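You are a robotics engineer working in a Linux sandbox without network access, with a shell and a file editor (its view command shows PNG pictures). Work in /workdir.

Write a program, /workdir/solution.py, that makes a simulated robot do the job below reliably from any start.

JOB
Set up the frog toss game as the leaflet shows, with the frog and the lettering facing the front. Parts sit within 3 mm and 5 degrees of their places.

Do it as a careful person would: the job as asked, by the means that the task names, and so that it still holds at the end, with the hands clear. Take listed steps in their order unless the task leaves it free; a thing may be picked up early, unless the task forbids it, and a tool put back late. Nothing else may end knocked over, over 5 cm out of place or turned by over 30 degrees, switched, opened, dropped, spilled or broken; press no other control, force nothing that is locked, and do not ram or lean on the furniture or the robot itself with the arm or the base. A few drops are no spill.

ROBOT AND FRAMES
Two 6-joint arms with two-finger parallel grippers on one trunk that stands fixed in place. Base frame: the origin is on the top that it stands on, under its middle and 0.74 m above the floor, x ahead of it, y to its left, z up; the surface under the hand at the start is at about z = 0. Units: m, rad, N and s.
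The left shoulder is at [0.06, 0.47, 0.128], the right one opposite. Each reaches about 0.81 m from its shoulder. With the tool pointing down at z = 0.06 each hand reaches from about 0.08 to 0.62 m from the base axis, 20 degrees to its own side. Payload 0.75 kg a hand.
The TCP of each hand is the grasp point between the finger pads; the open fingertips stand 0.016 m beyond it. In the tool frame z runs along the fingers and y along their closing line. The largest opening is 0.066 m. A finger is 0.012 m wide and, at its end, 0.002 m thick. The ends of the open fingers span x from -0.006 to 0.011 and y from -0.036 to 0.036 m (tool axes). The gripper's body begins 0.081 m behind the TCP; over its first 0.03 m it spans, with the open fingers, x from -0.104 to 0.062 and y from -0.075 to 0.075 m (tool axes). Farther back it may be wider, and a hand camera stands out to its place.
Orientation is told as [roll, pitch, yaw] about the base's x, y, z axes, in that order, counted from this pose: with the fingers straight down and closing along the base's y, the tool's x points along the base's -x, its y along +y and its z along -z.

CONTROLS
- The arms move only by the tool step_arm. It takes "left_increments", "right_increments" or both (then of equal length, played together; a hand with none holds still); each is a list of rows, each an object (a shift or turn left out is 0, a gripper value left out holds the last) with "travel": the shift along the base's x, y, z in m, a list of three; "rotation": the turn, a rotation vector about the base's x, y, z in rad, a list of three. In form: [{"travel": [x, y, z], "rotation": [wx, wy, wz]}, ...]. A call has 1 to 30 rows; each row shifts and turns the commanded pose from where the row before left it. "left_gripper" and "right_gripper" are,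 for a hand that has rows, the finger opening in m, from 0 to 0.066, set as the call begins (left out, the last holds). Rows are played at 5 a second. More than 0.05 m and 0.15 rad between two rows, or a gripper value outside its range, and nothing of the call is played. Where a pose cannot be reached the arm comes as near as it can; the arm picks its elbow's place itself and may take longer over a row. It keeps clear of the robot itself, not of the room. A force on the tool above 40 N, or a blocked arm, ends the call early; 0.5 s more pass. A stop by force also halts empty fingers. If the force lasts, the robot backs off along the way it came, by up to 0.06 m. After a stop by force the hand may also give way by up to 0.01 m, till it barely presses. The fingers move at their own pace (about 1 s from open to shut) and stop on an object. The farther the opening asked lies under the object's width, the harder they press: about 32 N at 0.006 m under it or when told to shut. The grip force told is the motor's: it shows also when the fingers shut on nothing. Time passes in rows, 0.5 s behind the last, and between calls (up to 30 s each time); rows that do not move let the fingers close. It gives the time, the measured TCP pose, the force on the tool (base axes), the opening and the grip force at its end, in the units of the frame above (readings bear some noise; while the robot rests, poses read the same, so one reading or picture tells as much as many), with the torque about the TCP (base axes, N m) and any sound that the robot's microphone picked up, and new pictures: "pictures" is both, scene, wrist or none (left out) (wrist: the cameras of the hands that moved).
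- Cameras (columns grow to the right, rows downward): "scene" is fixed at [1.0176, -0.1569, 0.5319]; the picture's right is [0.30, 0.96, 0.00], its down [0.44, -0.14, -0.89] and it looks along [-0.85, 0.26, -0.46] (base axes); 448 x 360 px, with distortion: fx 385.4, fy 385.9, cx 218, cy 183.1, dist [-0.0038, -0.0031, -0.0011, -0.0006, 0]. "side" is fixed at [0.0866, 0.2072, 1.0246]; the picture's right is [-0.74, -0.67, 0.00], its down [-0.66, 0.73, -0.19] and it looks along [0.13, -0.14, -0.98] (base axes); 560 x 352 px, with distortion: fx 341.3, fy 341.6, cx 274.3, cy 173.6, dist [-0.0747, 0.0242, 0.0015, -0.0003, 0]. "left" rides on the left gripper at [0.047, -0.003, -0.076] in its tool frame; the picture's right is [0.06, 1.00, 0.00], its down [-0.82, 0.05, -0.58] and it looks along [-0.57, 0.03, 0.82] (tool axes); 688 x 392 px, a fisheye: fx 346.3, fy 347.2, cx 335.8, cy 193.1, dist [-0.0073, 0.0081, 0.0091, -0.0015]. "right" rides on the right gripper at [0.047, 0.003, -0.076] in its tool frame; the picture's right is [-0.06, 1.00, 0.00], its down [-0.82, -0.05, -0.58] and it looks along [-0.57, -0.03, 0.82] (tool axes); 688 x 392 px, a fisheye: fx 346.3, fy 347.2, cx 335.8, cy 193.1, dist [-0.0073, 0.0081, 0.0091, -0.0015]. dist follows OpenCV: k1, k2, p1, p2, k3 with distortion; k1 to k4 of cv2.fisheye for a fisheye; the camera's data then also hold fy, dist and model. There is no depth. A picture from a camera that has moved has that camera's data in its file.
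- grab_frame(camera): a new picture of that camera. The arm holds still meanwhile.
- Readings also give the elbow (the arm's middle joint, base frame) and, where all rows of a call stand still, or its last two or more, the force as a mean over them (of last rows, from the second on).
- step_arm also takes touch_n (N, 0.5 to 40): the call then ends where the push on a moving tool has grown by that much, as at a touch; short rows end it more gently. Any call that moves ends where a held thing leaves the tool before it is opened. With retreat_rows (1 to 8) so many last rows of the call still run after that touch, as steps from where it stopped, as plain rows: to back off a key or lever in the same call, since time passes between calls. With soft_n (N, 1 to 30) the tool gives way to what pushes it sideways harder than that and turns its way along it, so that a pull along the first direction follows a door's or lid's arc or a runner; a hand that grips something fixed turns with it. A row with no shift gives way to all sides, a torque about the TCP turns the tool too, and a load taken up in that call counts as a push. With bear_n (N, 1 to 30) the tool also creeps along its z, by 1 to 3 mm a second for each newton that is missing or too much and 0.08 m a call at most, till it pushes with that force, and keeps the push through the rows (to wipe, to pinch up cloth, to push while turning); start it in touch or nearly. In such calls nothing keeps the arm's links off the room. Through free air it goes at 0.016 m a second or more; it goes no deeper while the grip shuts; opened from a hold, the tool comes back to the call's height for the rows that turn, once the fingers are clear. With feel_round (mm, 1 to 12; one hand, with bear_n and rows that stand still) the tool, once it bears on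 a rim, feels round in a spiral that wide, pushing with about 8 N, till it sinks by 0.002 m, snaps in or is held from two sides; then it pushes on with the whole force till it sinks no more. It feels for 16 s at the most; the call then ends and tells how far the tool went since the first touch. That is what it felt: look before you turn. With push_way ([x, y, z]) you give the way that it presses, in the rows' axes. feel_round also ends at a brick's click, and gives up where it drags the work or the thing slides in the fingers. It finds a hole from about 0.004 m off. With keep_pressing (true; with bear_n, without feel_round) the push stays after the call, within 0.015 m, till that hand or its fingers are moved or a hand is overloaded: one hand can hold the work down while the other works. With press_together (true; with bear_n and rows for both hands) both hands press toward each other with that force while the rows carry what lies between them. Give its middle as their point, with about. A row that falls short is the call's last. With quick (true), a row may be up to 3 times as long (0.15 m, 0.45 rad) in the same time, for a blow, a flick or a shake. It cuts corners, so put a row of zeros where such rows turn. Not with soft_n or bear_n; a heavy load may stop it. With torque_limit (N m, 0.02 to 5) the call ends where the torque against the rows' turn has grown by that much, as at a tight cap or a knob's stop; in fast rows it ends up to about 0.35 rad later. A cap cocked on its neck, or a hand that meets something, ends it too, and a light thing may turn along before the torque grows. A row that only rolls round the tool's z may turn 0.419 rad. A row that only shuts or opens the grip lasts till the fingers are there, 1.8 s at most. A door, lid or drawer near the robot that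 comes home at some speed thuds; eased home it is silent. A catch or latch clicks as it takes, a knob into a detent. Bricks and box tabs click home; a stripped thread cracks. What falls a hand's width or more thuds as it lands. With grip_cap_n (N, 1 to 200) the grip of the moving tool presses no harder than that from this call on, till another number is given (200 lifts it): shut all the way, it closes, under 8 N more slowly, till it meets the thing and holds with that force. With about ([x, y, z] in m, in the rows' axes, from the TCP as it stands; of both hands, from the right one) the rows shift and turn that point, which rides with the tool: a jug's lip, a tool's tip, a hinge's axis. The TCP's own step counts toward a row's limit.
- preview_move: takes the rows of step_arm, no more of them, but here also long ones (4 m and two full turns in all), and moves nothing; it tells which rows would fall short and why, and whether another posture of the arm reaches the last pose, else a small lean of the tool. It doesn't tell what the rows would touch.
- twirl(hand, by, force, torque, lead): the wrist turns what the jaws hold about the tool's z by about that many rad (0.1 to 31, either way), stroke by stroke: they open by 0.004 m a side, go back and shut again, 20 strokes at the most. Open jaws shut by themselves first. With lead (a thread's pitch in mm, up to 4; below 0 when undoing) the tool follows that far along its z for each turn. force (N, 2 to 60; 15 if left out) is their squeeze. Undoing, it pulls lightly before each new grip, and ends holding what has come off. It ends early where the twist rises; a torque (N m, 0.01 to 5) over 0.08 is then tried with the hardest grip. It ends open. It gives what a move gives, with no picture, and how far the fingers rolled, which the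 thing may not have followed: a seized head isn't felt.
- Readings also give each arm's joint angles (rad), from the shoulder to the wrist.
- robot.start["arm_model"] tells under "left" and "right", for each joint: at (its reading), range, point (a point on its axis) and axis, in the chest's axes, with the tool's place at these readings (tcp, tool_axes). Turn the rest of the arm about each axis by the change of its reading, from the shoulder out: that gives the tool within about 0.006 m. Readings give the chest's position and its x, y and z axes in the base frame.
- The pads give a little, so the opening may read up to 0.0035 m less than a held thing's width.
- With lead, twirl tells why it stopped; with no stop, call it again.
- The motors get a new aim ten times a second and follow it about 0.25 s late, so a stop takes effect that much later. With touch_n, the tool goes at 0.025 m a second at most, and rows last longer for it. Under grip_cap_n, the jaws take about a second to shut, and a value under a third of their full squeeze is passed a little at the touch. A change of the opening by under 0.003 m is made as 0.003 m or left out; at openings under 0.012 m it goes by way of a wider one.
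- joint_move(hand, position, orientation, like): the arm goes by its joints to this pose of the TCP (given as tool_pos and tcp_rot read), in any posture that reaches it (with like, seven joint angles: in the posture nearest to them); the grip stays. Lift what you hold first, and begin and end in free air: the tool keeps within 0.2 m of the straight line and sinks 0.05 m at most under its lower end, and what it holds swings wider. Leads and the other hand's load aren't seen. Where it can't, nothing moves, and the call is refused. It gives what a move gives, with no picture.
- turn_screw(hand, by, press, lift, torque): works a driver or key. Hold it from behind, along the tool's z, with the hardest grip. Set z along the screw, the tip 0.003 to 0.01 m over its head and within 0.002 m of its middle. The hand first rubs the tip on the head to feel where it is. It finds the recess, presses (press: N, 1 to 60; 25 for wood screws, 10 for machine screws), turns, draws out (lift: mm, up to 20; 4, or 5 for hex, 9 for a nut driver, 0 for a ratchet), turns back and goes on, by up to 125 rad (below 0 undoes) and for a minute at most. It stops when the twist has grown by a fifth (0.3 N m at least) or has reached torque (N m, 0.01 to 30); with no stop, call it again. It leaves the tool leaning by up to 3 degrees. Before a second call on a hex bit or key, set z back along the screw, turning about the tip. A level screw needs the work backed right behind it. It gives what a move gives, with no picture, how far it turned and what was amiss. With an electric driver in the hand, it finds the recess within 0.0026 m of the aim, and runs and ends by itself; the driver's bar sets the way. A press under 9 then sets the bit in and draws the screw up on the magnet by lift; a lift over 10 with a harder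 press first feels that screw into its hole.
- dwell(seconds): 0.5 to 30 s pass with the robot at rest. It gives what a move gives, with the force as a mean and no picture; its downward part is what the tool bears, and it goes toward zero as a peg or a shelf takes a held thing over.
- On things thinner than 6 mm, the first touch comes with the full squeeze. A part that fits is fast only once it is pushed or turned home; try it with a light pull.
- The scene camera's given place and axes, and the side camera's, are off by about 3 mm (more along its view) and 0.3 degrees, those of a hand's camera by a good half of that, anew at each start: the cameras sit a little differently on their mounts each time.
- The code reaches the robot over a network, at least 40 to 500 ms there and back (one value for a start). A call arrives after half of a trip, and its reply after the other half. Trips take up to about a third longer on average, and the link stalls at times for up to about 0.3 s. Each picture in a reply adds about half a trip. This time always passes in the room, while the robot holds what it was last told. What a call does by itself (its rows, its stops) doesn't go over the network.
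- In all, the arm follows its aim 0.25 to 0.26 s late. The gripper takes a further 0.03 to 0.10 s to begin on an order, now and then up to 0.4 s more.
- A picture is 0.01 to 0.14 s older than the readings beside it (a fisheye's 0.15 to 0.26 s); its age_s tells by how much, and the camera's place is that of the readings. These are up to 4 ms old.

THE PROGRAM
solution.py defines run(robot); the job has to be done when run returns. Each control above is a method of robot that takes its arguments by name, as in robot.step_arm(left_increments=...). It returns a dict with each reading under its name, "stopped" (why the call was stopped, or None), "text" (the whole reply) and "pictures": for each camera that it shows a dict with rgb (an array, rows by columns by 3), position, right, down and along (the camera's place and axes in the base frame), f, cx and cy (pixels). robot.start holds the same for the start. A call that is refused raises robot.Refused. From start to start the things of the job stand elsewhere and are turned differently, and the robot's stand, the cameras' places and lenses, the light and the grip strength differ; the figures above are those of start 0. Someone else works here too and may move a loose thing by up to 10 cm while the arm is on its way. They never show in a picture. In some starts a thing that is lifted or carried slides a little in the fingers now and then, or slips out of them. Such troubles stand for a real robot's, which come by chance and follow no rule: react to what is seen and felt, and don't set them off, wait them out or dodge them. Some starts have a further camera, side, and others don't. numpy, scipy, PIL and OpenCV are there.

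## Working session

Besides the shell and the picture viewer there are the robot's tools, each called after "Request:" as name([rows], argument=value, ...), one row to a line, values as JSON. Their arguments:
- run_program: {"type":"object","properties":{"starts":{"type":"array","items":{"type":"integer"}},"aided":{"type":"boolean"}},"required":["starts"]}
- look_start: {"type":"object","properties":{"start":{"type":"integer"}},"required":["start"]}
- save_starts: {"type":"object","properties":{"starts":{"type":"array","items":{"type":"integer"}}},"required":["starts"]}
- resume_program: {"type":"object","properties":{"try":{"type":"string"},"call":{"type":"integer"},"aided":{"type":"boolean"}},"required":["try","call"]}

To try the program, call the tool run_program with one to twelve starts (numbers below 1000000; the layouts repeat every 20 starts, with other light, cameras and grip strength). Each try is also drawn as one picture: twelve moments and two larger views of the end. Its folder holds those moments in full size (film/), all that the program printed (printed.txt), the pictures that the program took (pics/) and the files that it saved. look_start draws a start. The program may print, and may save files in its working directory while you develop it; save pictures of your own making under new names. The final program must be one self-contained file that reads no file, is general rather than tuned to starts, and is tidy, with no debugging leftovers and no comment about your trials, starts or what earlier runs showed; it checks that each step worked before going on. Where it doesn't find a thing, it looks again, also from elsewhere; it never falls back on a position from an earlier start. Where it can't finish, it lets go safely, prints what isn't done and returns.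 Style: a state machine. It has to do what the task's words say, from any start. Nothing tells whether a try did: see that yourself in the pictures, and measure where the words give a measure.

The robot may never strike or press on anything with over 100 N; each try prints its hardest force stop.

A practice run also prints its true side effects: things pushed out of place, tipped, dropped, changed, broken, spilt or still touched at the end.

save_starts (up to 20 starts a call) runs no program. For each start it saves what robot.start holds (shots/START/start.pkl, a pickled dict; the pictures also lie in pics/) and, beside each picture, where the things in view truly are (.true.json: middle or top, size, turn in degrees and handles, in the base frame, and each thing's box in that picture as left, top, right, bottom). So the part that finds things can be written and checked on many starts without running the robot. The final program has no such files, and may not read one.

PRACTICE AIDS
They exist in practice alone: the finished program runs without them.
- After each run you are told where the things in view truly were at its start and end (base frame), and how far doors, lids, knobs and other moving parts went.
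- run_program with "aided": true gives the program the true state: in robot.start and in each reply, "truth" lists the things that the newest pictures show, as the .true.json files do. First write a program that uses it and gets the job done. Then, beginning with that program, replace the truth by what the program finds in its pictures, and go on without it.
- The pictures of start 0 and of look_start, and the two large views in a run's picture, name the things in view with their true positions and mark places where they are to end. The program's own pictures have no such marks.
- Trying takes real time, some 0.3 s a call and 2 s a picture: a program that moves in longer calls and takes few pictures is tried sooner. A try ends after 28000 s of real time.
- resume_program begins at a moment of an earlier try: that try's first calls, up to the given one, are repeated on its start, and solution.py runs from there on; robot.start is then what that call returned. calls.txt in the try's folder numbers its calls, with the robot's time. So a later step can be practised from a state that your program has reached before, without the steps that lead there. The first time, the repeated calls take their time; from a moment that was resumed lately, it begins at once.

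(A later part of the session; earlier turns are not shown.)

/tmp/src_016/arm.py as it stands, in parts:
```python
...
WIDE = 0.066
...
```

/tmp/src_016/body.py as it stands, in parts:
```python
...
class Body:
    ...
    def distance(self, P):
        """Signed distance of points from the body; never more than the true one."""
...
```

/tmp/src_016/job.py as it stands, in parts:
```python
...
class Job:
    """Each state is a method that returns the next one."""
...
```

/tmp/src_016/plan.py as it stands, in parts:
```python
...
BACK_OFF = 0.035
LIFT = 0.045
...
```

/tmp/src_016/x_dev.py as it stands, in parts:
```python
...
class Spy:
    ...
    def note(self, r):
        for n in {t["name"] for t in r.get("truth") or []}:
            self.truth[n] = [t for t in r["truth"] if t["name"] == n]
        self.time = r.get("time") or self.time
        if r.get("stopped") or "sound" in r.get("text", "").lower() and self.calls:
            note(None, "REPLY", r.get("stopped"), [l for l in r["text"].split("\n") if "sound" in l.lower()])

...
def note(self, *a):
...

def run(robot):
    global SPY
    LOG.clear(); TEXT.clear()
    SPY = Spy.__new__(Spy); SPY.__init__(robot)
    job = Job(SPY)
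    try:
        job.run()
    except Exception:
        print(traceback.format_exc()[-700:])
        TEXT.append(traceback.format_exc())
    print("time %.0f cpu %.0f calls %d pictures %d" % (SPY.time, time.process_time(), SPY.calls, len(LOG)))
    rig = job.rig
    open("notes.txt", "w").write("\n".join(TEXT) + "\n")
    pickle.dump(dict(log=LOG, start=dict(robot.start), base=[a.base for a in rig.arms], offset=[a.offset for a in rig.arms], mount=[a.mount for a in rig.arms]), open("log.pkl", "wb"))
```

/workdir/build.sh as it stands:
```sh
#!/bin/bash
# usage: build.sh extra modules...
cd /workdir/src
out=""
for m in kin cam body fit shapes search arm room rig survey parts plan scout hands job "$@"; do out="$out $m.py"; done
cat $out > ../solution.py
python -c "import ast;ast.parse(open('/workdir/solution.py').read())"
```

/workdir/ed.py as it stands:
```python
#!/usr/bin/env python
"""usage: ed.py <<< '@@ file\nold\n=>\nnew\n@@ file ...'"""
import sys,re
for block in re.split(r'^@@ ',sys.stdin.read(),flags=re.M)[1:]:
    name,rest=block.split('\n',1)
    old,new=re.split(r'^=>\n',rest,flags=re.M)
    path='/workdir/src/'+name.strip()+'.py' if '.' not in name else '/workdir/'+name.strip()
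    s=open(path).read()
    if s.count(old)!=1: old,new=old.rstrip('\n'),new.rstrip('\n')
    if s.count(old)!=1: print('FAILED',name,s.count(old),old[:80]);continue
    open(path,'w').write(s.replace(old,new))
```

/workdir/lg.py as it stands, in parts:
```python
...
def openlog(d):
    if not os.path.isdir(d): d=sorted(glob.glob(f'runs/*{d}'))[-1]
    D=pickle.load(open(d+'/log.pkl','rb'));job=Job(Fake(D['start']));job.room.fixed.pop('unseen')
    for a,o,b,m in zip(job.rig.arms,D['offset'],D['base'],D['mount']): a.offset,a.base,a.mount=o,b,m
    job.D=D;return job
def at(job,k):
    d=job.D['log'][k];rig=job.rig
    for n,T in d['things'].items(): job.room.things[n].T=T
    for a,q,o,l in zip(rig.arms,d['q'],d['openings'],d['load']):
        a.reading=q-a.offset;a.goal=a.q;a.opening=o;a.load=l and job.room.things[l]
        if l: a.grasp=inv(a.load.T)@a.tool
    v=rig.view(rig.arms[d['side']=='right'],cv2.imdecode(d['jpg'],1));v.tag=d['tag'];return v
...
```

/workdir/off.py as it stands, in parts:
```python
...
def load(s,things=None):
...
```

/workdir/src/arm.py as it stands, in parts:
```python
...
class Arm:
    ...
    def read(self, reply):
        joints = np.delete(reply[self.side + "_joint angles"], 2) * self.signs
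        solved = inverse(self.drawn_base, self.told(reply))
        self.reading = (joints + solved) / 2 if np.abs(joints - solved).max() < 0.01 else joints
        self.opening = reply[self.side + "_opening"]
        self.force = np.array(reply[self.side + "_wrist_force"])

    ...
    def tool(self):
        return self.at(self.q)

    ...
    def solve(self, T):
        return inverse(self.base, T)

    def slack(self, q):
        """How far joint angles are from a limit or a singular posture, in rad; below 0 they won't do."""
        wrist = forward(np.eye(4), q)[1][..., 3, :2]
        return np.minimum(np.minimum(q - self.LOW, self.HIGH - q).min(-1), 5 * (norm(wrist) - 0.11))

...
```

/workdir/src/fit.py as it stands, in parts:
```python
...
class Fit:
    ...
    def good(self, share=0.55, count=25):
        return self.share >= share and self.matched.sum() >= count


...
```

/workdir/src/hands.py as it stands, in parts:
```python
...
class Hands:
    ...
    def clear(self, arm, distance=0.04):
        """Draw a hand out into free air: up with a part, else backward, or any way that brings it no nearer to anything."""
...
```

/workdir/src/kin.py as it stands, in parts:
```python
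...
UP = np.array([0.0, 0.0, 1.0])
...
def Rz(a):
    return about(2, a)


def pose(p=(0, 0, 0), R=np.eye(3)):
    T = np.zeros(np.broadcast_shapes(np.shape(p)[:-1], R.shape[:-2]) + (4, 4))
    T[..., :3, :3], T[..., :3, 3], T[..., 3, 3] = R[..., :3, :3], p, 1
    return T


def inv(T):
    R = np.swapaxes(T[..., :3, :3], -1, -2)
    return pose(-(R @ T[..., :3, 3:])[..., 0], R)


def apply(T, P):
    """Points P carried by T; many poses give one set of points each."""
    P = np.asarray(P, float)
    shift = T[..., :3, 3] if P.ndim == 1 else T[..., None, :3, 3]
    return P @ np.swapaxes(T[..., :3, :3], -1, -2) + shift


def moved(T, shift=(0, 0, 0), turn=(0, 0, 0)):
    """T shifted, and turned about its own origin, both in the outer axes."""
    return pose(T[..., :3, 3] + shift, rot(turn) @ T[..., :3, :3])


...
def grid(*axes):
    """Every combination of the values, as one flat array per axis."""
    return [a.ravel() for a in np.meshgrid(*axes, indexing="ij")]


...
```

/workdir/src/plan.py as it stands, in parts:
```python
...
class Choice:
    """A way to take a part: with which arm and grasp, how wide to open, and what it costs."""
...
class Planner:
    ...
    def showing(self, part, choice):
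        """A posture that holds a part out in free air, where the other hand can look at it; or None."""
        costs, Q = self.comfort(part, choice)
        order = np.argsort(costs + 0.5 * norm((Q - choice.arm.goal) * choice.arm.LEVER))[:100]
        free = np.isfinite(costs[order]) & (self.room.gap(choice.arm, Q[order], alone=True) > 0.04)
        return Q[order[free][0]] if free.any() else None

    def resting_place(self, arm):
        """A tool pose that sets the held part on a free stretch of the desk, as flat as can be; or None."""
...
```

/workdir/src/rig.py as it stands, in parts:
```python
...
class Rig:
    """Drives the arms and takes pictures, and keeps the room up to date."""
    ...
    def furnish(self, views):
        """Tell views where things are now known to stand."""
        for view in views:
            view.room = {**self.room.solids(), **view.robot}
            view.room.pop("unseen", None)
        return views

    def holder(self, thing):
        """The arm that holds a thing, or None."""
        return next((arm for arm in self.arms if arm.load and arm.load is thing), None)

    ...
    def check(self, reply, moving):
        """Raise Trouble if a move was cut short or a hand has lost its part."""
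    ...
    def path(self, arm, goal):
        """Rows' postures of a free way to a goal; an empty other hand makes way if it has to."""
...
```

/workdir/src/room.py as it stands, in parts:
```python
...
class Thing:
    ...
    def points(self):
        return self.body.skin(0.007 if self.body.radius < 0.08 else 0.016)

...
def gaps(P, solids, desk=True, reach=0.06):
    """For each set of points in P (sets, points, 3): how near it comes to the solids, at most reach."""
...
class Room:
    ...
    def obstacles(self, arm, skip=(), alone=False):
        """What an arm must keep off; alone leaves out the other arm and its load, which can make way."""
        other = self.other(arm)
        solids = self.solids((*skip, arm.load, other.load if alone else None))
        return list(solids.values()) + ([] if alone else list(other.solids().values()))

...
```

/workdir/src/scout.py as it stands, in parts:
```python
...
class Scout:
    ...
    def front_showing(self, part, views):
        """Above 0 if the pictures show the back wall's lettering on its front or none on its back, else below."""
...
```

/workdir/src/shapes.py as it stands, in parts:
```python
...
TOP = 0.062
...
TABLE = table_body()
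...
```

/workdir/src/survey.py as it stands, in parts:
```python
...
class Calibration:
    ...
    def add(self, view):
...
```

```bash
cd /workdir && ./ed.py <<'E'
@@ job
        self.stage, self.trouble, self.troubles, self.picks, self.misses, self.inspections = self.calibrate, None, 0, 0, 0, 0
=>
        self.stage, self.trouble, self.inspected = self.calibrate, None, False
        self.troubles = self.picks = self.misses = self.inspections = 0
@@ job
        if part is None:
            return self.inspect
=>
        if part is None:
            return self.finish if self.inspected else self.inspect
        if self.inspections > 3:
            return self.give_up
@@ job
        self.picks += 1
=>
        self.picks, self.inspected = self.picks + 1, False
@@ job
        self.stage = self.inspect
        self.inspections += 1
=>
        self.stage = self.inspect
@@ job
        if all(part.seated for part in self.parts):
            return self.finish
        self.part = next(part for part in self.parts if not part.seated)
        return self.choose
=>
        self.inspected, self.inspections = True, self.inspections + 1
        return self.choose
@@ scout
            if views and TABLE.distance(apply(inv(self.table.T), seen[None])) < part.body.radius and seen[2] > TOP:
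=>
            if views and not self.rig.holder(part) and self.table.body.distance(apply(inv(self.table.T), [seen * [1, 1, 0]])) < 0.01:
@@ scout
        if not found.good():
            raise TableMoved
=>
        if found.expected.sum() < 40:
            return views
        if not found.good():
            raise TableMoved
@@ rig
        trouble = reply["stopped"] or ("a pose was out of reach" if "out of reach" in reply["text"] else "")
=>
        trouble = reply["stopped"] or next((line for line in reply["text"].splitlines() if "out of reach" in line), "")
E
python - <<'E'
import re
s=open('/workdir/src/x_dev.py').read()
s=s.replace('''    print("time %.0f''','''    print("time %.0f''')
s=s.replace('''def run(robot):
    global SPY''','''def run(robot):
    global SPY''')
open('/workdir/src/x_dev.py','w').write(s)
E
cat > src/x_drop.py <<'E'


# practice only: let go of parts on the way, to exercise the recovery
_drive, _choose = Rig.drive, Job.choose
DROP = dict(random=None, armed=None, done=set(), job=None)
CHANCE = 0.45


def choose(self):
    state = _choose(self)
    if DROP["job"] is not self:
        DROP.update(job=self, done=set(), random=np.random.default_rng(int(abs(self.rig.robot.start["left_tool_pos"][0] * 1e4 + self.rig.robot.start["pictures"]["left"]["rgb"].sum()))))
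    DROP["armed"] = None
    if self.part and self.part.name not in DROP["done"]:
        DROP["done"].add(self.part.name)
        if DROP["random"].random() < CHANCE:
            DROP["armed"] = int(DROP["random"].integers(6, 32))
    return state


def drive(self, paths, grips=None, look=False):
    (arm, path), = paths.items()
    if DROP["armed"] is not None and arm.load and len(path):
        if len(path) <= DROP["armed"]:
            DROP["armed"] -= len(path)
        else:
            k, DROP["armed"] = DROP["armed"], None
            _drive(self, {arm: list(path[:k])})
            self.note("DROP", arm.load.name, 1000 * arm.load.centre)
            for opening in (min(WIDE, arm.width + 0.012), 0):
                reply = self.robot.step_arm(**{arm.side + "_increments": [{}], arm.side + "_gripper": opening})
            self.read(reply)
            self.check({"stopped": f"stopped in row 1 ({arm.side} hand): the held thing left the tool", "text": ""}, [])
    return _drive(self, paths, grips, look)


Job.choose, Rig.drive = choose, drive
E
./build.sh x_dev && OMP_NUM_THREADS=1 python - <<'E'
from lg import *
Rig.note=lambda s,*a:print(*a)
job=openlog('016_start2');P=job.room.things['back wall']
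print([len(p.grasps) for p in job.parts])
for k in (120,121,122,123,126,127,138,139,150,151,170,171):
    v=at(job,k);print(k,v.tag,job.scout.front_showing(P,[v]))
v=at(job,124);t=time.time();arm=[a for a in job.rig.arms if a.load];print(v.tag,arm);T=job.planner.resting_place(arm[0]);print(T,time.time()-t)
E
```

```text
Traceback (most recent call last):
  File "<stdin>", line 3, in <module>
  File "/workdir/lg.py", line 8, in openlog
    D=pickle.load(open(d+'/log.pkl','rb'));job=Job(Fake(D['start']));job.room.fixed.pop('unseen')
                                                                     ^^^^^^^^
AttributeError: 'Job' object has no attribute 'room'
```

```bash
cd /workdir && sed -i 's/job=Job(Fake(D\[.start.\]));job.room.fixed/job=Job(Fake(D["start"]));job.room=job.rig.room;job.room.fixed/' lg.py && OMP_NUM_THREADS=1 python - <<'E'
from lg import *
Rig.note=lambda s,*a:print(*a)
job=openlog('016_start2');P=job.room.things['back wall']
print([len(p.grasps) for p in job.parts])
for k in (120,121,122,123,126,127,138,139,150,151,170,171):
    v=at(job,k);print(k,v.tag,job.scout.front_showing(P,[v]))
v=at(job,124);t=time.time();arm=[a for a in job.rig.arms if a.load];print(v.tag,arm);T=job.planner.resting_place(arm[0]);print(T,time.time()-t)
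E
```

```text
[296, 352, 208, 460, 460, 150, 167, 167]
120  find back wall 0
121  find back wall 0
122  pick back wall 0
123  pick back wall 0
lettering -0.8066015480934937 420 477 781
126  insert back wall 372.3
127  insert back wall 0
lettering -0.7641733282356832 470 598 970
138  release back wall 410.2
139  release back wall 0
lettering -0.9379574635781116 99 58 111
150  insert first side wall 0.0
151  insert first side wall 0
lettering -0.7158292897523965 448 273 578
170  release second side wall 420.7
171  release second side wall 0
 pick back wall [<mt.Arm object at 0x7f409e12c830>]Traceback (most recent call last):
  File "<stdin>", line 7, in <module>
  File "<string>", line 263, in resting_place
TypeError: unsupported operand type(s) for +: 'NoneType' and 'float'
```

```bash
cd /workdir && sed -i 's/if l: a.grasp=inv(a.load.T)@a.tool/if l: a.grasp=inv(a.load.T)@a.tool;a.width=o/' lg.py && OMP_NUM_THREADS=1 python - <<'E'
from lg import *
rows=[]
Rig.note=lambda s,*a:rows.append(a[1:])
for d in sorted(glob.glob('runs/016_start*')):
    job=openlog(d);P=job.room.things['back wall'];at(job,30);T=P.T
    for k in range(1,24):
        v=at(job,k);P.T=T;job.rig.furnish([v]);job.scout.front_showing(P,[v])
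R=np.array([r for r in rows if r[3]>400]);print(len(R))
for m,n in ((R[:,0]<0,'front'),(R[:,0]>0,'back')): print(n,np.sort(R[m,1]/R[m,3]).round(2),np.sort(R[m,2]/R[m,3]).round(2))
job=openlog('016_start2')
v=at(job,124);t=time.time();arm=[a for a in job.rig.arms if a.load];T=job.planner.resting_place(arm[0]);print(T@inv(arm[0].grasp),time.time()-t)
E
```

```text
23
front [0.23 0.31 0.38 0.39 0.4  0.4  0.45 0.47 0.48 0.49 0.52 0.52 0.53 0.54 0.55 0.57 0.58 0.61 0.61 0.63 0.64 0.64 0.66] [0.52 0.54 0.57 0.57 0.58 0.59 0.6  0.6  0.6  0.61 0.62 0.62 0.64 0.65 0.66 0.66 0.66 0.66 0.67 0.67 0.68 0.69 0.7 ]
back [] []Traceback (most recent call last):
  File "<stdin>", line 11, in <module>
ValueError: matmul: Input operand 0 does not have enough dimensions (has 0, gufunc core with signature (n?,k),(k,m?)->(n?,m?) requires 1)
```

```bash
cd /workdir && OMP_NUM_THREADS=1 python - <<'E'
from lg import *
rows=[]
Rig.note=lambda s,*a:rows.append((*a[1:],k))
for d in ('016_start2','016_start1'):
    job=openlog(d);P=job.room.things['back wall']
    for k in range(24,len(job.D['log'])):
        v=at(job,k);job.scout.front_showing(P,[v])
    print([r for r in rows if r[0]>0 and r[3]>50]);rows.clear()
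job=openlog('016_start2')
v=at(job,124);arm=[a for a in job.rig.arms if a.load][0];self=job.planner
part = arm.load
turns = np.vstack([Rz(np.arange(12) * np.pi / 6) @ part.T[:3, :3], self.meetings[:424, :3, :3]])
x, y = grid(np.arange(0.2, 0.5, 0.06), np.arange(-0.4, 0.45, 0.05))
T = pose(np.stack([x, y, 0 * x], 1)[:, None], turns[None]) @ pose(-part.weight_at)
T[..., 2, 3] = 0.001 - (turns @ part.body.corners.T)[:, 2].min(1)
T = T.reshape(-1, 4, 4)
tools = T @ arm.grasp
Q = arm.solve(np.stack([tools, tools @ pose(-BACK_OFF * UP), moved(tools, LIFT * UP)]))
able = np.flatnonzero((arm.slack(Q).min(0) > 0.1) & (np.abs(Q - Q[0]).max((0, 2)) < 0.7) & (tools[:, 2, 2] < -0.5))
print(len(able));g=gaps(apply(T[able], part.points), self.room.obstacles(arm, alone=True), desk=False);print(np.sort(g)[::-1][:10])
print({n:t.centre for n,t in job.room.things.items()})
E
```

```text
[(np.float64(0.6460340547317311), np.int64(0), np.int64(718), 718, 140), (np.float64(0.7499705861249472), np.int64(0), np.int64(582), 582, 141), (np.float64(0.7168034952643484), np.int64(0), np.int64(135), 137, 142), (np.float64(0.7559449642165125), np.int64(0), np.int64(104), 107, 143), (np.float64(0.7202182349701375), np.int64(0), np.int64(437), 448, 144), (np.float64(0.37987523272292234), np.int64(0), np.int64(984), 984, 156), (np.float64(0.48708314885341075), np.int64(0), np.int64(236), 236, 157)]
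[]
3943
[0.04 0.03 0.03 0.03 0.03 0.03 0.03 0.03 0.03 0.03]
{'game table': array([0.24, 0.06, 0.03]), 'leaflet': array([0.57, 0.14, 0.13]), 'wall board': array([0.28, 0.31, 0.02]), 'target board': array([ 0.24, -0.25,  0.01]), 'frog': array([0.24, 0.11, 0.08]), 'mill stand': array([0.24, 0.02, 0.08]), 'mill wheel': array([0.24, 0.02, 0.1 ]), 'first hoop': array([0.32, 0.02, 0.08]), 'second hoop': array([0.16, 0.01, 0.08]), 'back wall': array([0.28, 0.36, 0.12]), 'first side wall': array([0.28, 0.31, 0.06]), 'second side wall': array([0.28, 0.26, 0.06])}
```

```bash
cd /workdir && ./ed.py <<'E'
@@ plan
        x, y = grid(np.arange(0.2, 0.5, 0.06), np.arange(-0.4, 0.45, 0.05))
=>
        x, y = grid(np.arange(0.12, 0.61, 0.06), np.arange(-0.42, 0.5, 0.06))
@@ plan
        order = able[np.argsort(apply(T[able], part.weight_at)[:, 2] + 0.1 * np.abs(np.hypot(*T[able, :2, 3].T) - 0.4))]
        for some in np.array_split(order, len(order) // 50 + 1) if len(order) else ():
            free = gaps(apply(T[some], part.points), self.room.obstacles(arm, alone=True), desk=False) > 0.04
            free &= self.room.gap(arm, Q[0, some], min(arm.width + 0.012, WIDE), alone=True, loaded=False) > 0.004
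            if free.any():
                return tools[some[free][0]]
        return None
=>
        if len(able) == 0:
            return None
        # A place is the better the lower the part lies, the more room it has, and the better both arms reach it.
        middles = apply(T[able], part.weight_at)
        gap = gaps(apply(T[able], part.points[::4]), self.room.obstacles(arm, alone=True), desk=False)
        order = np.argsort(middles[:, 2] - gap + 0.1 * np.abs(middles[:, 1]))
        for k in able[order[gap[order] > 0.015][:300]]:
            if self.room.gap(arm, Q[0, k], min(arm.width + 0.012, WIDE), alone=True, loaded=False)[0] > 0.004:
                return tools[k]
        return None
E
OMP_NUM_THREADS=1 python - <<'E'
from lg import *
job=openlog('016_start2')
for k in (124,29,55,78,94,146):
    v=at(job,k);t=time.time();arm=[a for a in job.rig.arms if a.load]
    if arm: T=job.planner.resting_place(arm[0]);print(v.tag,None if T is None else (T@inv(arm[0].grasp))[:3].ravel(),time.time()-t, job.planner.showing(arm[0].load,Choice(arm[0],arm[0].grasp,0,0)))
E
./build.sh x_dev
```

```text
 pick back wall [-1.    0.03 -0.02  0.12 -0.04 -0.94  0.33 -0.14 -0.01  0.33  0.95  0.02] 0.6100707054138184 [-0.97 -0.3   1.83 -0.28  1.06  2.22]
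 insert frog [ 1.    0.01 -0.09  0.42  0.04  0.82  0.57 -0.13  0.08 -0.57  0.81  0.02] 0.6232931613922119 [-1.33  0.35  1.62  1.    1.43 -1.29]
 insert mill stand [-0.05 -1.    0.    0.12  1.   -0.05 -0.   -0.12  0.    0.    1.    0.02] 0.6191036701202393 [-1.07  0.57  1.05 -0.49  1.11  0.34]
 insert mill wheel [ 0.71  0.71 -0.    0.54 -0.71  0.71  0.   -0.18 -0.   -0.    1.    0.02] 0.48022913932800293 [ 1.17  0.43  1.16 -0.33  1.29  1.96]
 insert first hoop [ 0.63 -0.55  0.55  0.47  0.78  0.47 -0.41 -0.17 -0.03  0.69  0.72  0.02] 0.4488856792449951 [ 1.37  0.62  0.99 -0.84  1.52  0.32]
 insert first side wall [ 0.04  1.   -0.    0.42 -1.    0.04 -0.    0.07 -0.    0.    1.    0.02] 0.43090057373046875 [-1.29  0.35  1.38  0.12  0.72 -1.95]
```

Request:
run_program(starts=[0,7,1,6,10,11,12,13], aided=true)

```text
start 0: the program ran to its end; ended at 721 s after 334 calls; force stops 0; side effects: none; picture: runs/017_start0/film.png
truly, at the start (base frame, m): game table middle [0.277, 0.105, 0.031], turned -74.0 degrees; back wall middle [0.32, 0.41, 0.083], turned 0.0 degrees; side wall middle [0.317, 0.36, 0.062], turned 0.0 degrees; side wall middle [0.317, 0.31, 0.062], turned 0.0 degrees; brass frog middle [0.451, -0.199, 0.024], turned 91.0 degrees; hoop middle [0.34, -0.277, 0.038], turned -98.0 degrees; hoop middle [0.256, -0.265, 0.038], turned -98.0 degrees; mill stand middle [0.253, -0.149, 0.037], turned 110.0 degrees; mill wheel middle [0.168, -0.209, 0.023], turned -145.0 degrees; target board middle [0.257, -0.222, 0.015], turned -98.0 degrees; frog game leaflet middle [0.604, 0.072, 0.133], turned -95.0 degrees; wall board middle [0.32, 0.36, 0.021], turned -90.0 degrees
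truly, at the end (base frame, m): game table middle [0.277, 0.105, 0.031], turned -74.0 degrees; back wall middle [0.377, 0.134, 0.118], turned -74.0 degrees; side wall middle [0.309, -0.017, 0.097], turned 17.0 degrees; side wall middle [0.239, 0.225, 0.097], turned 16.0 degrees; brass frog middle [0.318, 0.117, 0.08], turned -73.0 degrees; hoop middle [0.253, 0.017, 0.077], turned -74.0 degrees; hoop middle [0.209, 0.167, 0.077], turned 106.0 degrees; mill stand middle [0.231, 0.092, 0.078], turned 106.0 degrees; mill wheel middle [0.231, 0.091, 0.098], turned 16.0 degrees; wall board middle [0.32, 0.36, 0.021], turned -90.0 degrees; target board middle [0.257, -0.215, 0.015], turned -98.0 degrees
Trouble: the frog slipped out of the right hand
The frog toss game is set up.
time 720 cpu 67 calls 334 pictures 161

start 7: the program ran to its end; ended at 834 s after 328 calls; force stops 0; side effects: none; picture: runs/017_start7/film.png
truly, at the start (base frame, m): game table middle [0.32, 0.088, 0.031], turned 173.0 degrees; back wall middle [0.366, 0.395, 0.083], turned 12.0 degrees; side wall middle [0.374, 0.346, 0.062], turned 12.0 degrees; side wall middle [0.384, 0.297, 0.062], turned 12.0 degrees; brass frog middle [0.471, -0.073, 0.021], turned 82.0 degrees; hoop middle [0.42, -0.244, 0.038], turned -96.0 degrees; hoop middle [0.336, -0.234, 0.038], turned -96.0 degrees; mill stand middle [0.331, -0.123, 0.036], turned -88.0 degrees; mill wheel middle [0.246, -0.182, 0.023], turned 129.0 degrees; target board middle [0.335, -0.191, 0.015], turned -96.0 degrees; wall board middle [0.377, 0.347, 0.021], turned -78.0 degrees; frog game leaflet middle [0.656, 0.052, 0.133], turned -91.0 degrees
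truly, at the end (base frame, m): game table middle [0.32, 0.088, 0.031], turned 173.0 degrees; back wall middle [0.307, -0.015, 0.118], turned 173.0 degrees; side wall middle [0.195, 0.106, 0.097], turned -97.0 degrees; side wall middle [0.445, 0.076, 0.097], turned -97.0 degrees; brass frog middle [0.314, 0.046, 0.08], turned 173.0 degrees; hoop middle [0.403, 0.126, 0.077], turned -7.0 degrees; hoop middle [0.248, 0.145, 0.077], turned -7.0 degrees; mill stand middle [0.325, 0.136, 0.078], turned 173.0 degrees; mill wheel middle [0.327, 0.135, 0.098], turned 83.0 degrees; wall board middle [0.377, 0.347, 0.021], turned -78.0 degrees; target board middle [0.335, -0.192, 0.015], turned -96.0 degrees
The frog toss game is set up.
time 834 cpu 63 calls 328 pictures 155

start 1: the program ran to its end; ended at 1133 s after 421 calls; force stops 0; side effects: none; picture: runs/017_start1/film.png
truly, at the start (base frame, m): game table middle [0.329, 0.01, 0.031], turned -84.0 degrees; back wall middle [0.382, 0.314, 0.083], turned -3.0 degrees; side wall middle [0.376, 0.264, 0.062], turned -3.0 degrees; side wall middle [0.373, 0.215, 0.062], turned -3.0 degrees; brass frog middle [0.51, -0.185, 0.021], turned -149.0 degrees; hoop middle [0.44, -0.336, 0.038], turned -89.0 degrees; hoop middle [0.355, -0.337, 0.038], turned -89.0 degrees; mill stand middle [0.27, -0.197, 0.034], turned -88.0 degrees; mill wheel middle [0.259, -0.297, 0.023], turned 124.0 degrees; target board middle [0.349, -0.295, 0.015], turned -89.0 degrees; wall board middle [0.379, 0.264, 0.021], turned -93.0 degrees; frog game leaflet middle [0.65, 0.009, 0.133], turned -92.0 degrees
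truly, at the end (base frame, m): game table middle [0.329, 0.01, 0.031], turned -84.0 degrees; back wall middle [0.433, 0.021, 0.118], turned -84.0 degrees; side wall middle [0.339, -0.115, 0.097], turned 6.0 degrees; side wall middle [0.314, 0.136, 0.097], turned 6.0 degrees; brass frog middle [0.372, 0.015, 0.08], turned -84.0 degrees; hoop middle [0.29, -0.072, 0.077], turned 96.0 degrees; hoop middle [0.274, 0.083, 0.077], turned 96.0 degrees; mill stand middle [0.282, 0.005, 0.078], turned -84.0 degrees; mill wheel middle [0.282, 0.004, 0.098], turned -174.0 degrees; target board middle [0.349, -0.295, 0.015], turned -89.0 degrees; wall board middle [0.379, 0.264, 0.021], turned -93.0 degrees
Trouble: the mill wheel slipped out of the right hand
Trouble: the mill wheel slipped out of the right hand
Trouble: the back wall is no longer where it was
The frog toss game is set up.
time 1132 cpu 94 calls 421 pictures 196

start 6: the program ran to its end; ended at 686 s after 310 calls; force stops 0; side effects: none; picture: runs/017_start6/film.png
truly, at the start (base frame, m): game table middle [0.249, 0.065, 0.031], turned -3.0 degrees; back wall middle [0.28, 0.36, 0.083], turned 6.0 degrees; side wall middle [0.282, 0.31, 0.062], turned 6.0 degrees; side wall middle [0.287, 0.26, 0.062], turned 6.0 degrees; brass frog middle [0.329, -0.198, 0.047], turned -86.0 degrees; hoop middle [0.338, -0.283, 0.038], turned -86.0 degrees; hoop middle [0.253, -0.289, 0.038], turned -86.0 degrees; mill stand middle [0.166, -0.135, 0.034], turned -80.0 degrees; mill wheel middle [0.155, -0.254, 0.023], turned -128.0 degrees; target board middle [0.245, -0.247, 0.015], turned -86.0 degrees; frog game leaflet middle [0.559, 0.08, 0.133], turned -87.0 degrees; wall board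 middle [0.285, 0.31, 0.021], turned -84.0 degrees
truly, at the end (base frame, m): game table middle [0.249, 0.065, 0.031], turned -3.0 degrees; back wall middle [0.255, 0.169, 0.118], turned -3.0 degrees; side wall middle [0.123, 0.069, 0.097], turned 87.0 degrees; side wall middle [0.375, 0.055, 0.097], turned 87.0 degrees; brass frog middle [0.251, 0.108, 0.08], turned -3.0 degrees; hoop middle [0.325, 0.013, 0.077], turned 177.0 degrees; hoop middle [0.169, 0.021, 0.077], turned 177.0 degrees; mill stand middle [0.247, 0.017, 0.078], turned -3.0 degrees; mill wheel middle [0.246, 0.017, 0.098], turned -93.0 degrees; wall board middle [0.285, 0.312, 0.021], turned -84.0 degrees; target board middle [0.243, -0.248, 0.015], turned -86.0 degrees
The frog toss game is set up.
time 686 cpu 78 calls 310 pictures 155

start 10: the program ran to its end; ended at 1175 s after 458 calls; force stops 0; side effects: none; picture: runs/017_start10/film.png
truly, at the start (base frame, m): game table middle [0.35, 0.048, 0.031], turned -85.0 degrees; back wall middle [0.311, 0.349, 0.083], turned -2.0 degrees; side wall middle [0.307, 0.299, 0.062], turned -2.0 degrees; side wall middle [0.305, 0.249, 0.062], turned -2.0 degrees; brass frog middle [0.443, -0.155, 0.036], turned -94.0 degrees; hoop middle [0.405, -0.296, 0.038], turned -88.0 degrees; hoop middle [0.32, -0.299, 0.038], turned -88.0 degrees; mill stand middle [0.267, -0.129, 0.02], turned -1.0 degrees; mill wheel middle [0.224, -0.26, 0.023], turned 120.0 degrees; target board middle [0.313, -0.256, 0.015], turned -88.0 degrees; wall board middle [0.31, 0.299, 0.021], turned -92.0 degrees; frog game leaflet middle [0.613, 0.032, 0.133], turned -90.0 degrees
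truly, at the end (base frame, m): game table middle [0.342, 0.041, 0.031], turned -87.0 degrees; back wall middle [0.446, 0.047, 0.118], turned -87.0 degrees; side wall middle [0.346, -0.085, 0.097], turned 3.0 degrees; side wall middle [0.333, 0.167, 0.097], turned 3.0 degrees; brass frog middle [0.385, 0.043, 0.08], turned -88.0 degrees; hoop middle [0.298, -0.039, 0.077], turned 93.0 degrees; hoop middle [0.291, 0.117, 0.077], turned 92.0 degrees; mill stand middle [0.295, 0.039, 0.078], turned 93.0 degrees; mill wheel middle [0.294, 0.04, 0.098], turned 3.0 degrees; wall board middle [0.31, 0.301, 0.021], turned -92.0 degrees; target board middle [0.313, -0.256, 0.015], turned -88.0 degrees
Trouble: the game table is no longer where it was
Trouble: the game table was not found
Trouble: the game table was not found
Trouble: the game table was not found
Trouble: the game table was not found
Trouble: the game table was not found
Trouble: the game table was not found
Trouble: the game table was not found
Trouble: the game table was not found
Trouble: the game table was not found
The frog toss game is set up.
time 1175 cpu 104 calls 458 pictures 229

start 11: the program ran to its end; ended at 990 s after 446 calls; force stops 0; side effects: none; picture: runs/017_start11/film.png
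truly, at the start (base frame, m): game table middle [0.375, 0.031, 0.031], turned -70.0 degrees; back wall middle [0.362, 0.363, 0.083], turned -5.0 degrees; side wall middle [0.355, 0.314, 0.062], turned -5.0 degrees; side wall middle [0.351, 0.264, 0.062], turned -5.0 degrees; brass frog middle [0.532, -0.244, 0.024], turned 76.0 degrees; hoop middle [0.438, -0.308, 0.038], turned -92.0 degrees; hoop middle [0.353, -0.306, 0.038], turned -92.0 degrees; mill stand middle [0.35, -0.22, 0.041], turned -92.0 degrees; mill wheel middle [0.259, -0.26, 0.023], turned 163.0 degrees; target board middle [0.349, -0.262, 0.015], turned -92.0 degrees; wall board middle [0.358, 0.313, 0.021], turned -95.0 degrees; frog game leaflet middle [0.665, 0.101, 0.133], turned -92.0 degrees
truly, at the end (base frame, m): game table middle [0.375, 0.031, 0.031], turned -70.0 degrees; back wall middle [0.473, 0.067, 0.118], turned -70.0 degrees; side wall middle [0.415, -0.088, 0.097], turned 20.0 degrees; side wall middle [0.33, 0.149, 0.097], turned 20.0 degrees; brass frog middle [0.415, 0.046, 0.08], turned -70.0 degrees; hoop middle [0.356, -0.059, 0.077], turned 110.0 degrees; hoop middle [0.303, 0.089, 0.077], turned -70.0 degrees; mill stand middle [0.33, 0.015, 0.078], turned 110.0 degrees; mill wheel middle [0.33, 0.015, 0.098], turned 20.0 degrees; wall board middle [0.358, 0.314, 0.021], turned -95.0 degrees; target board middle [0.348, -0.263, 0.015], turned -92.0 degrees
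Trouble: the back wall is no longer where it was
Trouble: the back wall is no longer where it was
Trouble: the first side wall is no longer where it was
The frog toss game is set up.
time 990 cpu 93 calls 446 pictures 209

start 12: the program ran to its end; ended at 984 s after 400 calls; force stops 0; side effects: none; picture: runs/017_start12/film.png
truly, at the start (base frame, m): game table middle [0.282, 0.004, 0.031], turned -172.0 degrees; back wall middle [0.332, 0.295, 0.083], turned 1.0 degrees; side wall middle [0.33, 0.245, 0.062], turned 1.0 degrees; side wall middle [0.331, 0.195, 0.062], turned 1.0 degrees; brass frog middle [0.439, -0.151, 0.021], turned 96.0 degrees; hoop middle [0.397, -0.33, 0.038], turned -91.0 degrees; hoop middle [0.312, -0.328, 0.038], turned -91.0 degrees; mill stand middle [0.283, -0.15, 0.02], turned -171.0 degrees; mill wheel middle [0.218, -0.283, 0.023], turned 119.0 degrees; target board middle [0.308, -0.285, 0.015], turned -91.0 degrees; wall board middle [0.333, 0.245, 0.021], turned -89.0 degrees; frog game leaflet middle [0.62, 0.023, 0.133], turned -89.0 degrees
truly, at the end (base frame, m): game table middle [0.282, 0.004, 0.031], turned -172.0 degrees; back wall middle [0.296, -0.099, 0.118], turned -172.0 degrees; side wall middle [0.157, -0.011, 0.097], turned -82.0 degrees; side wall middle [0.406, 0.026, 0.097], turned -82.0 degrees; brass frog middle [0.288, -0.038, 0.08], turned -172.0 degrees; hoop middle [0.197, 0.04, 0.077], turned -172.0 degrees; hoop middle [0.352, 0.063, 0.077], turned 8.0 degrees; mill stand middle [0.275, 0.052, 0.078], turned 8.0 degrees; mill wheel middle [0.274, 0.052, 0.098], turned -82.0 degrees; target board middle [0.307, -0.285, 0.015], turned -91.0 degrees; wall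 board middle [0.333, 0.245, 0.021], turned -89.0 degrees
Trouble: the first hoop slipped out of the right hand
Trouble: the back wall is no longer where it was
Trouble: the back wall is no longer where it was
The frog toss game is set up.
time 984 cpu 91 calls 400 pictures 184

start 13: the program ran to its end; ended at 775 s after 346 calls; force stops 0; side effects: none; picture: runs/017_start13/film.png
truly, at the start (base frame, m): game table middle [0.268, 0.054, 0.031], turned 82.0 degrees; back wall middle [0.28, 0.363, 0.083], turned 0.0 degrees; side wall middle [0.277, 0.313, 0.062], turned 0.0 degrees; side wall middle [0.277, 0.263, 0.062], turned 0.0 degrees; brass frog middle [0.336, -0.241, 0.047], turned -96.0 degrees; hoop middle [0.328, -0.326, 0.038], turned -96.0 degrees; hoop middle [0.244, -0.316, 0.038], turned -96.0 degrees; mill stand middle [0.236, -0.204, 0.04], turned 158.0 degrees; mill wheel middle [0.154, -0.263, 0.023], turned -137.0 degrees; target board middle [0.244, -0.273, 0.015], turned -96.0 degrees; frog game leaflet middle [0.562, 0.076, 0.133], turned -92.0 degrees; wall board middle [0.28, 0.313, 0.021], turned -90.0 degrees
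truly, at the end (base frame, m): game table middle [0.268, 0.054, 0.031], turned 82.0 degrees; back wall middle [0.164, 0.069, 0.118], turned 82.0 degrees; side wall middle [0.253, -0.071, 0.097], turned 172.0 degrees; side wall middle [0.288, 0.178, 0.097], turned 172.0 degrees; brass frog middle [0.225, 0.06, 0.08], turned 83.0 degrees; hoop middle [0.304, -0.03, 0.077], turned -98.0 degrees; hoop middle [0.326, 0.125, 0.077], turned -98.0 degrees; mill stand middle [0.315, 0.048, 0.078], turned -98.0 degrees; mill wheel middle [0.314, 0.048, 0.098], turned -8.0 degrees; wall board middle [0.28, 0.313, 0.021], turned -90.0 degrees; target board middle [0.242, -0.273, 0.015], turned -96.0 degrees
Trouble: the second side wall did not go down
The frog toss game is set up.
time 775 cpu 93 calls 346 pictures 184
```

```bash
cd /workdir; cp -r src /tmp/src_017; grep -n -B22 -m1 "TROUBLE" runs/017_start10/notes.txt | cut -c1-200; grep -A12 "not found" runs/017_start10/notes.txt | tail -13 | cut -c1-200
```

```text
242- 701 c312 p143 STATE find first side wall
243- 716 c314 p145 refit first side wall 0.589 [31 32] [31 76] [0.8 -0.2 -1.0 53.2 22.2 -20.0]
244- 735 c318 p148 holder wall board 0.944
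245- 746 c320 p150 refit first side wall 0.82 [22 69] [23 88] [-1.2 0.7 -8.5 16.5 4.9 16.7]
246- 746 c320 p150 STATE pick first side wall
247- 746 c320 p150 choice left 0.009 0.022 3.26 [12.0 0.0 42.8] [0.9 0.0 -0.5]
248- 754 c322 p151 refit first side wall 0.864 [39 22 72] [41 24 89] [0.1 1.4 0.8 9.5 -4.8 -4.4]
249- 764 c330 p151 closed first side wall 0.000874 0.009 0.0084 [-0.0 -0.4 0.4 0.2 -1.9 -3.3]
250- 767 c332 p152 refit first side wall 0.947 [36] [38] [-1.1 -0.2 3.5 -1.7 -8.1 -0.2]
251- 767 c332 p152 STATE carry first side wall
252- 767 c332 p152 placing 2.31
253- 778 c334 p152 STATE insert first side wall
254- 784 c337 p155 table 0.96 [47 73] [0.1 0.5 0.0 -0.0 -0.0 -0.2]
255- 784 c337 p155 refit first side wall 0.924 [120  26] [128  30] [1.5 -0.5 5.1 -9.0 4.0 -4.8]
256- 784 c337 p155 above [-1.1 -12.3 39.9 -0.2 -12.3 38.6] [-4.1 10.1 -7.9] F [-0.1 -0.6 1.9]
257- 789 c341 p157 table 0.853 [19 39] [-0.1 -0.0 0.0 0.0 -0.0 0.6]
258- 789 c341 p157 refit first side wall 0.847 [70 24] [78 33] [-0.2 1.2 -0.6 17.5 6.6 9.5]
259- 789 c341 p157 probe [-3.8 -2.7 18.3 -3.4 -2.7 17.2] [22.8 11.2 -2.8] F [1.8 -15.5 1.4]
260- 795 c346 p159 table 0.667 [11 31] [0.3 -0.0 0.0 0.0 0.0 0.6]
261- 795 c346 p159 refit first side wall 0.851 [48 32] [54 40] [-0.4 1.1 -0.9 26.0 8.4 4.1]
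262- 795 c346 p159 probe [-2.2 -0.9 6.6 -1.9 -0.9 5.7] [33.5 10.4 -2.0] F [1.0 -6.0 2.6]
263- 799 c349 p161 table 0.547 [19 33] [0.2 0.2 -0.0 0.0 0.0 0.4]
264: 799 c349 p161 TROUBLE the game table is no longer where it was
 987 c387 p188 TROUBLE the game table was not found
 987 c387 p188 STATE recover first side wall
 987 c387 p188 STATE find_table first side wall
1004 c390 p191 STATE carry first side wall
1004 c390 p191 placing 2.84
1006 c391 p191 STATE insert first side wall
1010 c394 p194 table 0.983 [53 61] [0.1 0.0 -0.0 0.0 0.0 0.1]
1010 c394 p194 refit first side wall 0.841 [135  24] [156  33] [7.1 -2.0 0.6 -42.5 -185.5 -11.0]
1010 c394 p194 above [-0.7 -1.5 26.6 0.6 -3.5 48.6] [-38.4 -186.3 -15.0] F [2.1 -12.9 -2.3]
1015 c398 p196 table 0.959 [31 63] [0.1 -0.2 -0.0 0.0 0.0 1.1]
1015 c398 p196 refit first side wall 0.864 [86 28] [96 36] [0.0 0.3 -0.5 0.1 -1.2 2.2]
1015 c398 p196 probe [-4.0 -1.9 19.3 -3.7 -1.9 19.2] [3.3 0.8 -2.9] F [2.9 -15.6 1.7]
1021 c403 p198 table 0.759 [18 45] [0.0 0.0 -0.0 0.0 0.0 -0.2]
```

```bash
cd /workdir && sed -n '/^1015 c398 p196 table/,/placed first side/p' runs/017_start10/notes.txt | grep -E "probe|down|placed" | cut -c1-200; python - <<'E'
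import pickle
L=pickle.load(open('/workdir/runs/017_start10/log.pkl','rb'))['log'];last=None
for k,d in enumerate(L):
    t=d['truth'].get('game table',[{}])[0];c=(t.get('centre'),t.get('yaw'))
    if c!=last: print(k,d['time'],d['tag'],c);last=c
E
python lg.py 017_start10 0.7 2 0 153 154 157 158 161 162
```

```text
1015 c398 p196 probe [-4.0 -1.9 19.3 -3.7 -1.9 19.2] [3.3 0.8 -2.9] F [2.9 -15.6 1.7]
1021 c403 p198 probe [-1.0 -0.8 14.3 -2.3 -0.8 13.1] [30.6 12.0 10.3] F [-4.2 16.6 -3.6]
1025 c406 p200 down [-1.0 -0.3 0.7 -1.8 -0.3 0.3] [14.5 4.2 6.9] F [4.1 -20.9 -0.2]
1029 c410 p202 placed first side wall [0.6 -0.0 0.7 0.6 -2.3 1.9]
0 0  calibrate None ([0.35, 0.048, 0.031], -85.0)
164 827.9  find_table first side wall ([0.343, 0.043, 0.033], -87.0)
165 839.0  find_table first side wall ([0.343, 0.042, 0.032], -87.0)
166 846.1  find_table first side wall ([0.342, 0.042, 0.031], -87.0)
174 901.2  find_table first side wall ([0.342, 0.041, 0.031], -87.0)
```

View /workdir/v/a.png

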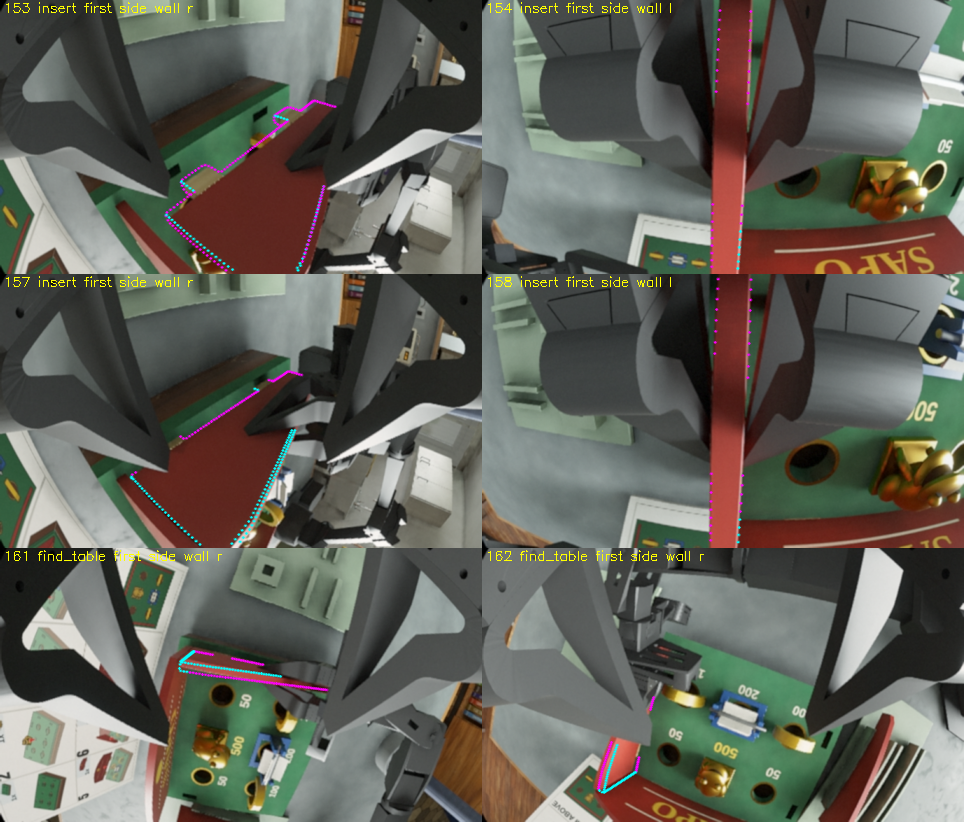

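```bash
cd /workdir && sed -n '264,272p' runs/017_start10/notes.txt | cut -c1-200; python - <<'E'
from lg import *
job=openlog('017_start10');L=job.D['log']
for k in range(158,168):
    v=at(job,k);l,r=job.rig.arms;t=L[k]['truth']
    print(k,L[k]['time'],'L',l.tool[:3,3]*1e3,'R',r.tool[:3,3]*1e3,r.tool[:3,2],[ (w['centre'],w['yaw'],w['tilt']) for w in t['side wall']],t['game table'][0]['centre'],t['game table'][0]['tilt'], job.room.gap(l,l.q),job.room.gap(r,r.q))
E
python lg.py 017_start10 0.7 2 0 163 164 165 166; sed -n '349,358p' runs/017_start10/calls.txt
```

```text
 799 c349 p161 TROUBLE the game table is no longer where it was
 799 c349 p161 STATE recover first side wall
 803 c350 p161 STATE find_table first side wall
 820 c354 p164 TROUBLE the game table was not found
 820 c354 p164 STATE recover first side wall
 825 c355 p164 STATE find_table first side wall
 846 c359 p167 TROUBLE the game table was not found
 846 c359 p167 STATE recover first side wall
 846 c359 p167 STATE find_table first side wall
158 795.3 L [356.79 -79.91 106.97] R [ 435.44 -142.13  155.09] [-0.32  0.91 -0.26] [([0.359, -0.078, 0.104], 5.0, 0), ([0.305, 0.25, 0.062], -2.0, 0)] [0.35, 0.048, 0.031] 0 [-0.01] [0.04]
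159 798.8 L [357.3  -78.79  99.  ] R [ 435.86 -142.    155.46] [-0.32  0.91 -0.26] [([0.359, -0.077, 0.097], 5.0, 1), ([0.305, 0.25, 0.062], -2.0, 0)] [0.35, 0.048, 0.031] 0 [-0.] [0.05]
160 798.8 L [357.3  -78.79  99.  ] R [ 435.86 -142.    155.46] [-0.32  0.91 -0.26] [([0.359, -0.077, 0.097], 5.0, 1), ([0.305, 0.25, 0.062], -2.0, 0)] [0.35, 0.048, 0.031] 0 [-0.] [0.05]
161 806.3 L [356.16 -81.2  100.16] R [ 406.61 -106.18  304.79] [-0.3   0.73 -0.61] [([0.358, -0.079, 0.098], 5.0, 1), ([0.305, 0.25, 0.062], -2.0, 0)] [0.35, 0.048, 0.031] 0 [-0.] [0.06]
162 817.2 L [356.04 -81.56 100.29] R [261.44  39.2  298.45] [ 0.57  0.17 -0.8 ] [([0.358, -0.079, 0.098], 5.0, 2), ([0.305, 0.25, 0.062], -2.0, 0)] [0.35, 0.048, 0.031] 0 [-0.] [0.05]
163 820.4 L [356.04 -81.61 100.29] R [365.16 -37.79 346.27] [ 0.21  0.41 -0.89] [([0.358, -0.079, 0.098], 5.0, 2), ([0.305, 0.25, 0.062], -2.0, 0)] [0.35, 0.048, 0.031] 0 [-0.] [0.06]
164 827.9 L [340.15 -87.69 112.84] R [265.94  22.81 294.25] [ 0.59  0.05 -0.81] [([0.343, -0.085, 0.109], 3.0, 5), ([0.305, 0.25, 0.062], -2.0, 0)] [0.343, 0.043, 0.033] 1 [-0.01] [0.04]
165 839.0 L [339.02 -88.99 111.26] R [429.06 -59.54 276.49] [-0.24  0.67 -0.71] [([0.342, -0.086, 0.108], 3.0, 5), ([0.305, 0.25, 0.062], -2.0, 0)] [0.343, 0.042, 0.032] 0 [-0.01] [0.06]
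166 846.1 L [338.2  -89.69 111.51] R [309.62 -60.38 285.25] [ 0.08  0.18 -0.98] [([0.341, -0.087, 0.108], 3.0, 6), ([0.305, 0.25, 0.062], -2.0, 0)] [0.342, 0.042, 0.031] 0 [-0.01] [0.04]
167 852.8 L [337.93 -89.98 112.99] R [265.87  24.15 297.44] [ 0.59  0.06 -0.8 ] [([0.341, -0.087, 0.109], 3.0, 6), ([0.305, 0.25, 0.062], -2.0, 0)] [0.342, 0.042, 0.031] 0 [-0.01] [0.04]
349 799.8 s grab_frame
350 802.7 s step_arm
351 806.3 s step_arm
352 812.1 s step_arm
353 817.2 s step_arm
354 820.4 s step_arm
355 824.7 s step_arm
356 827.9 s step_arm
357 833.9 s step_arm
358 839.0 s step_arm
```

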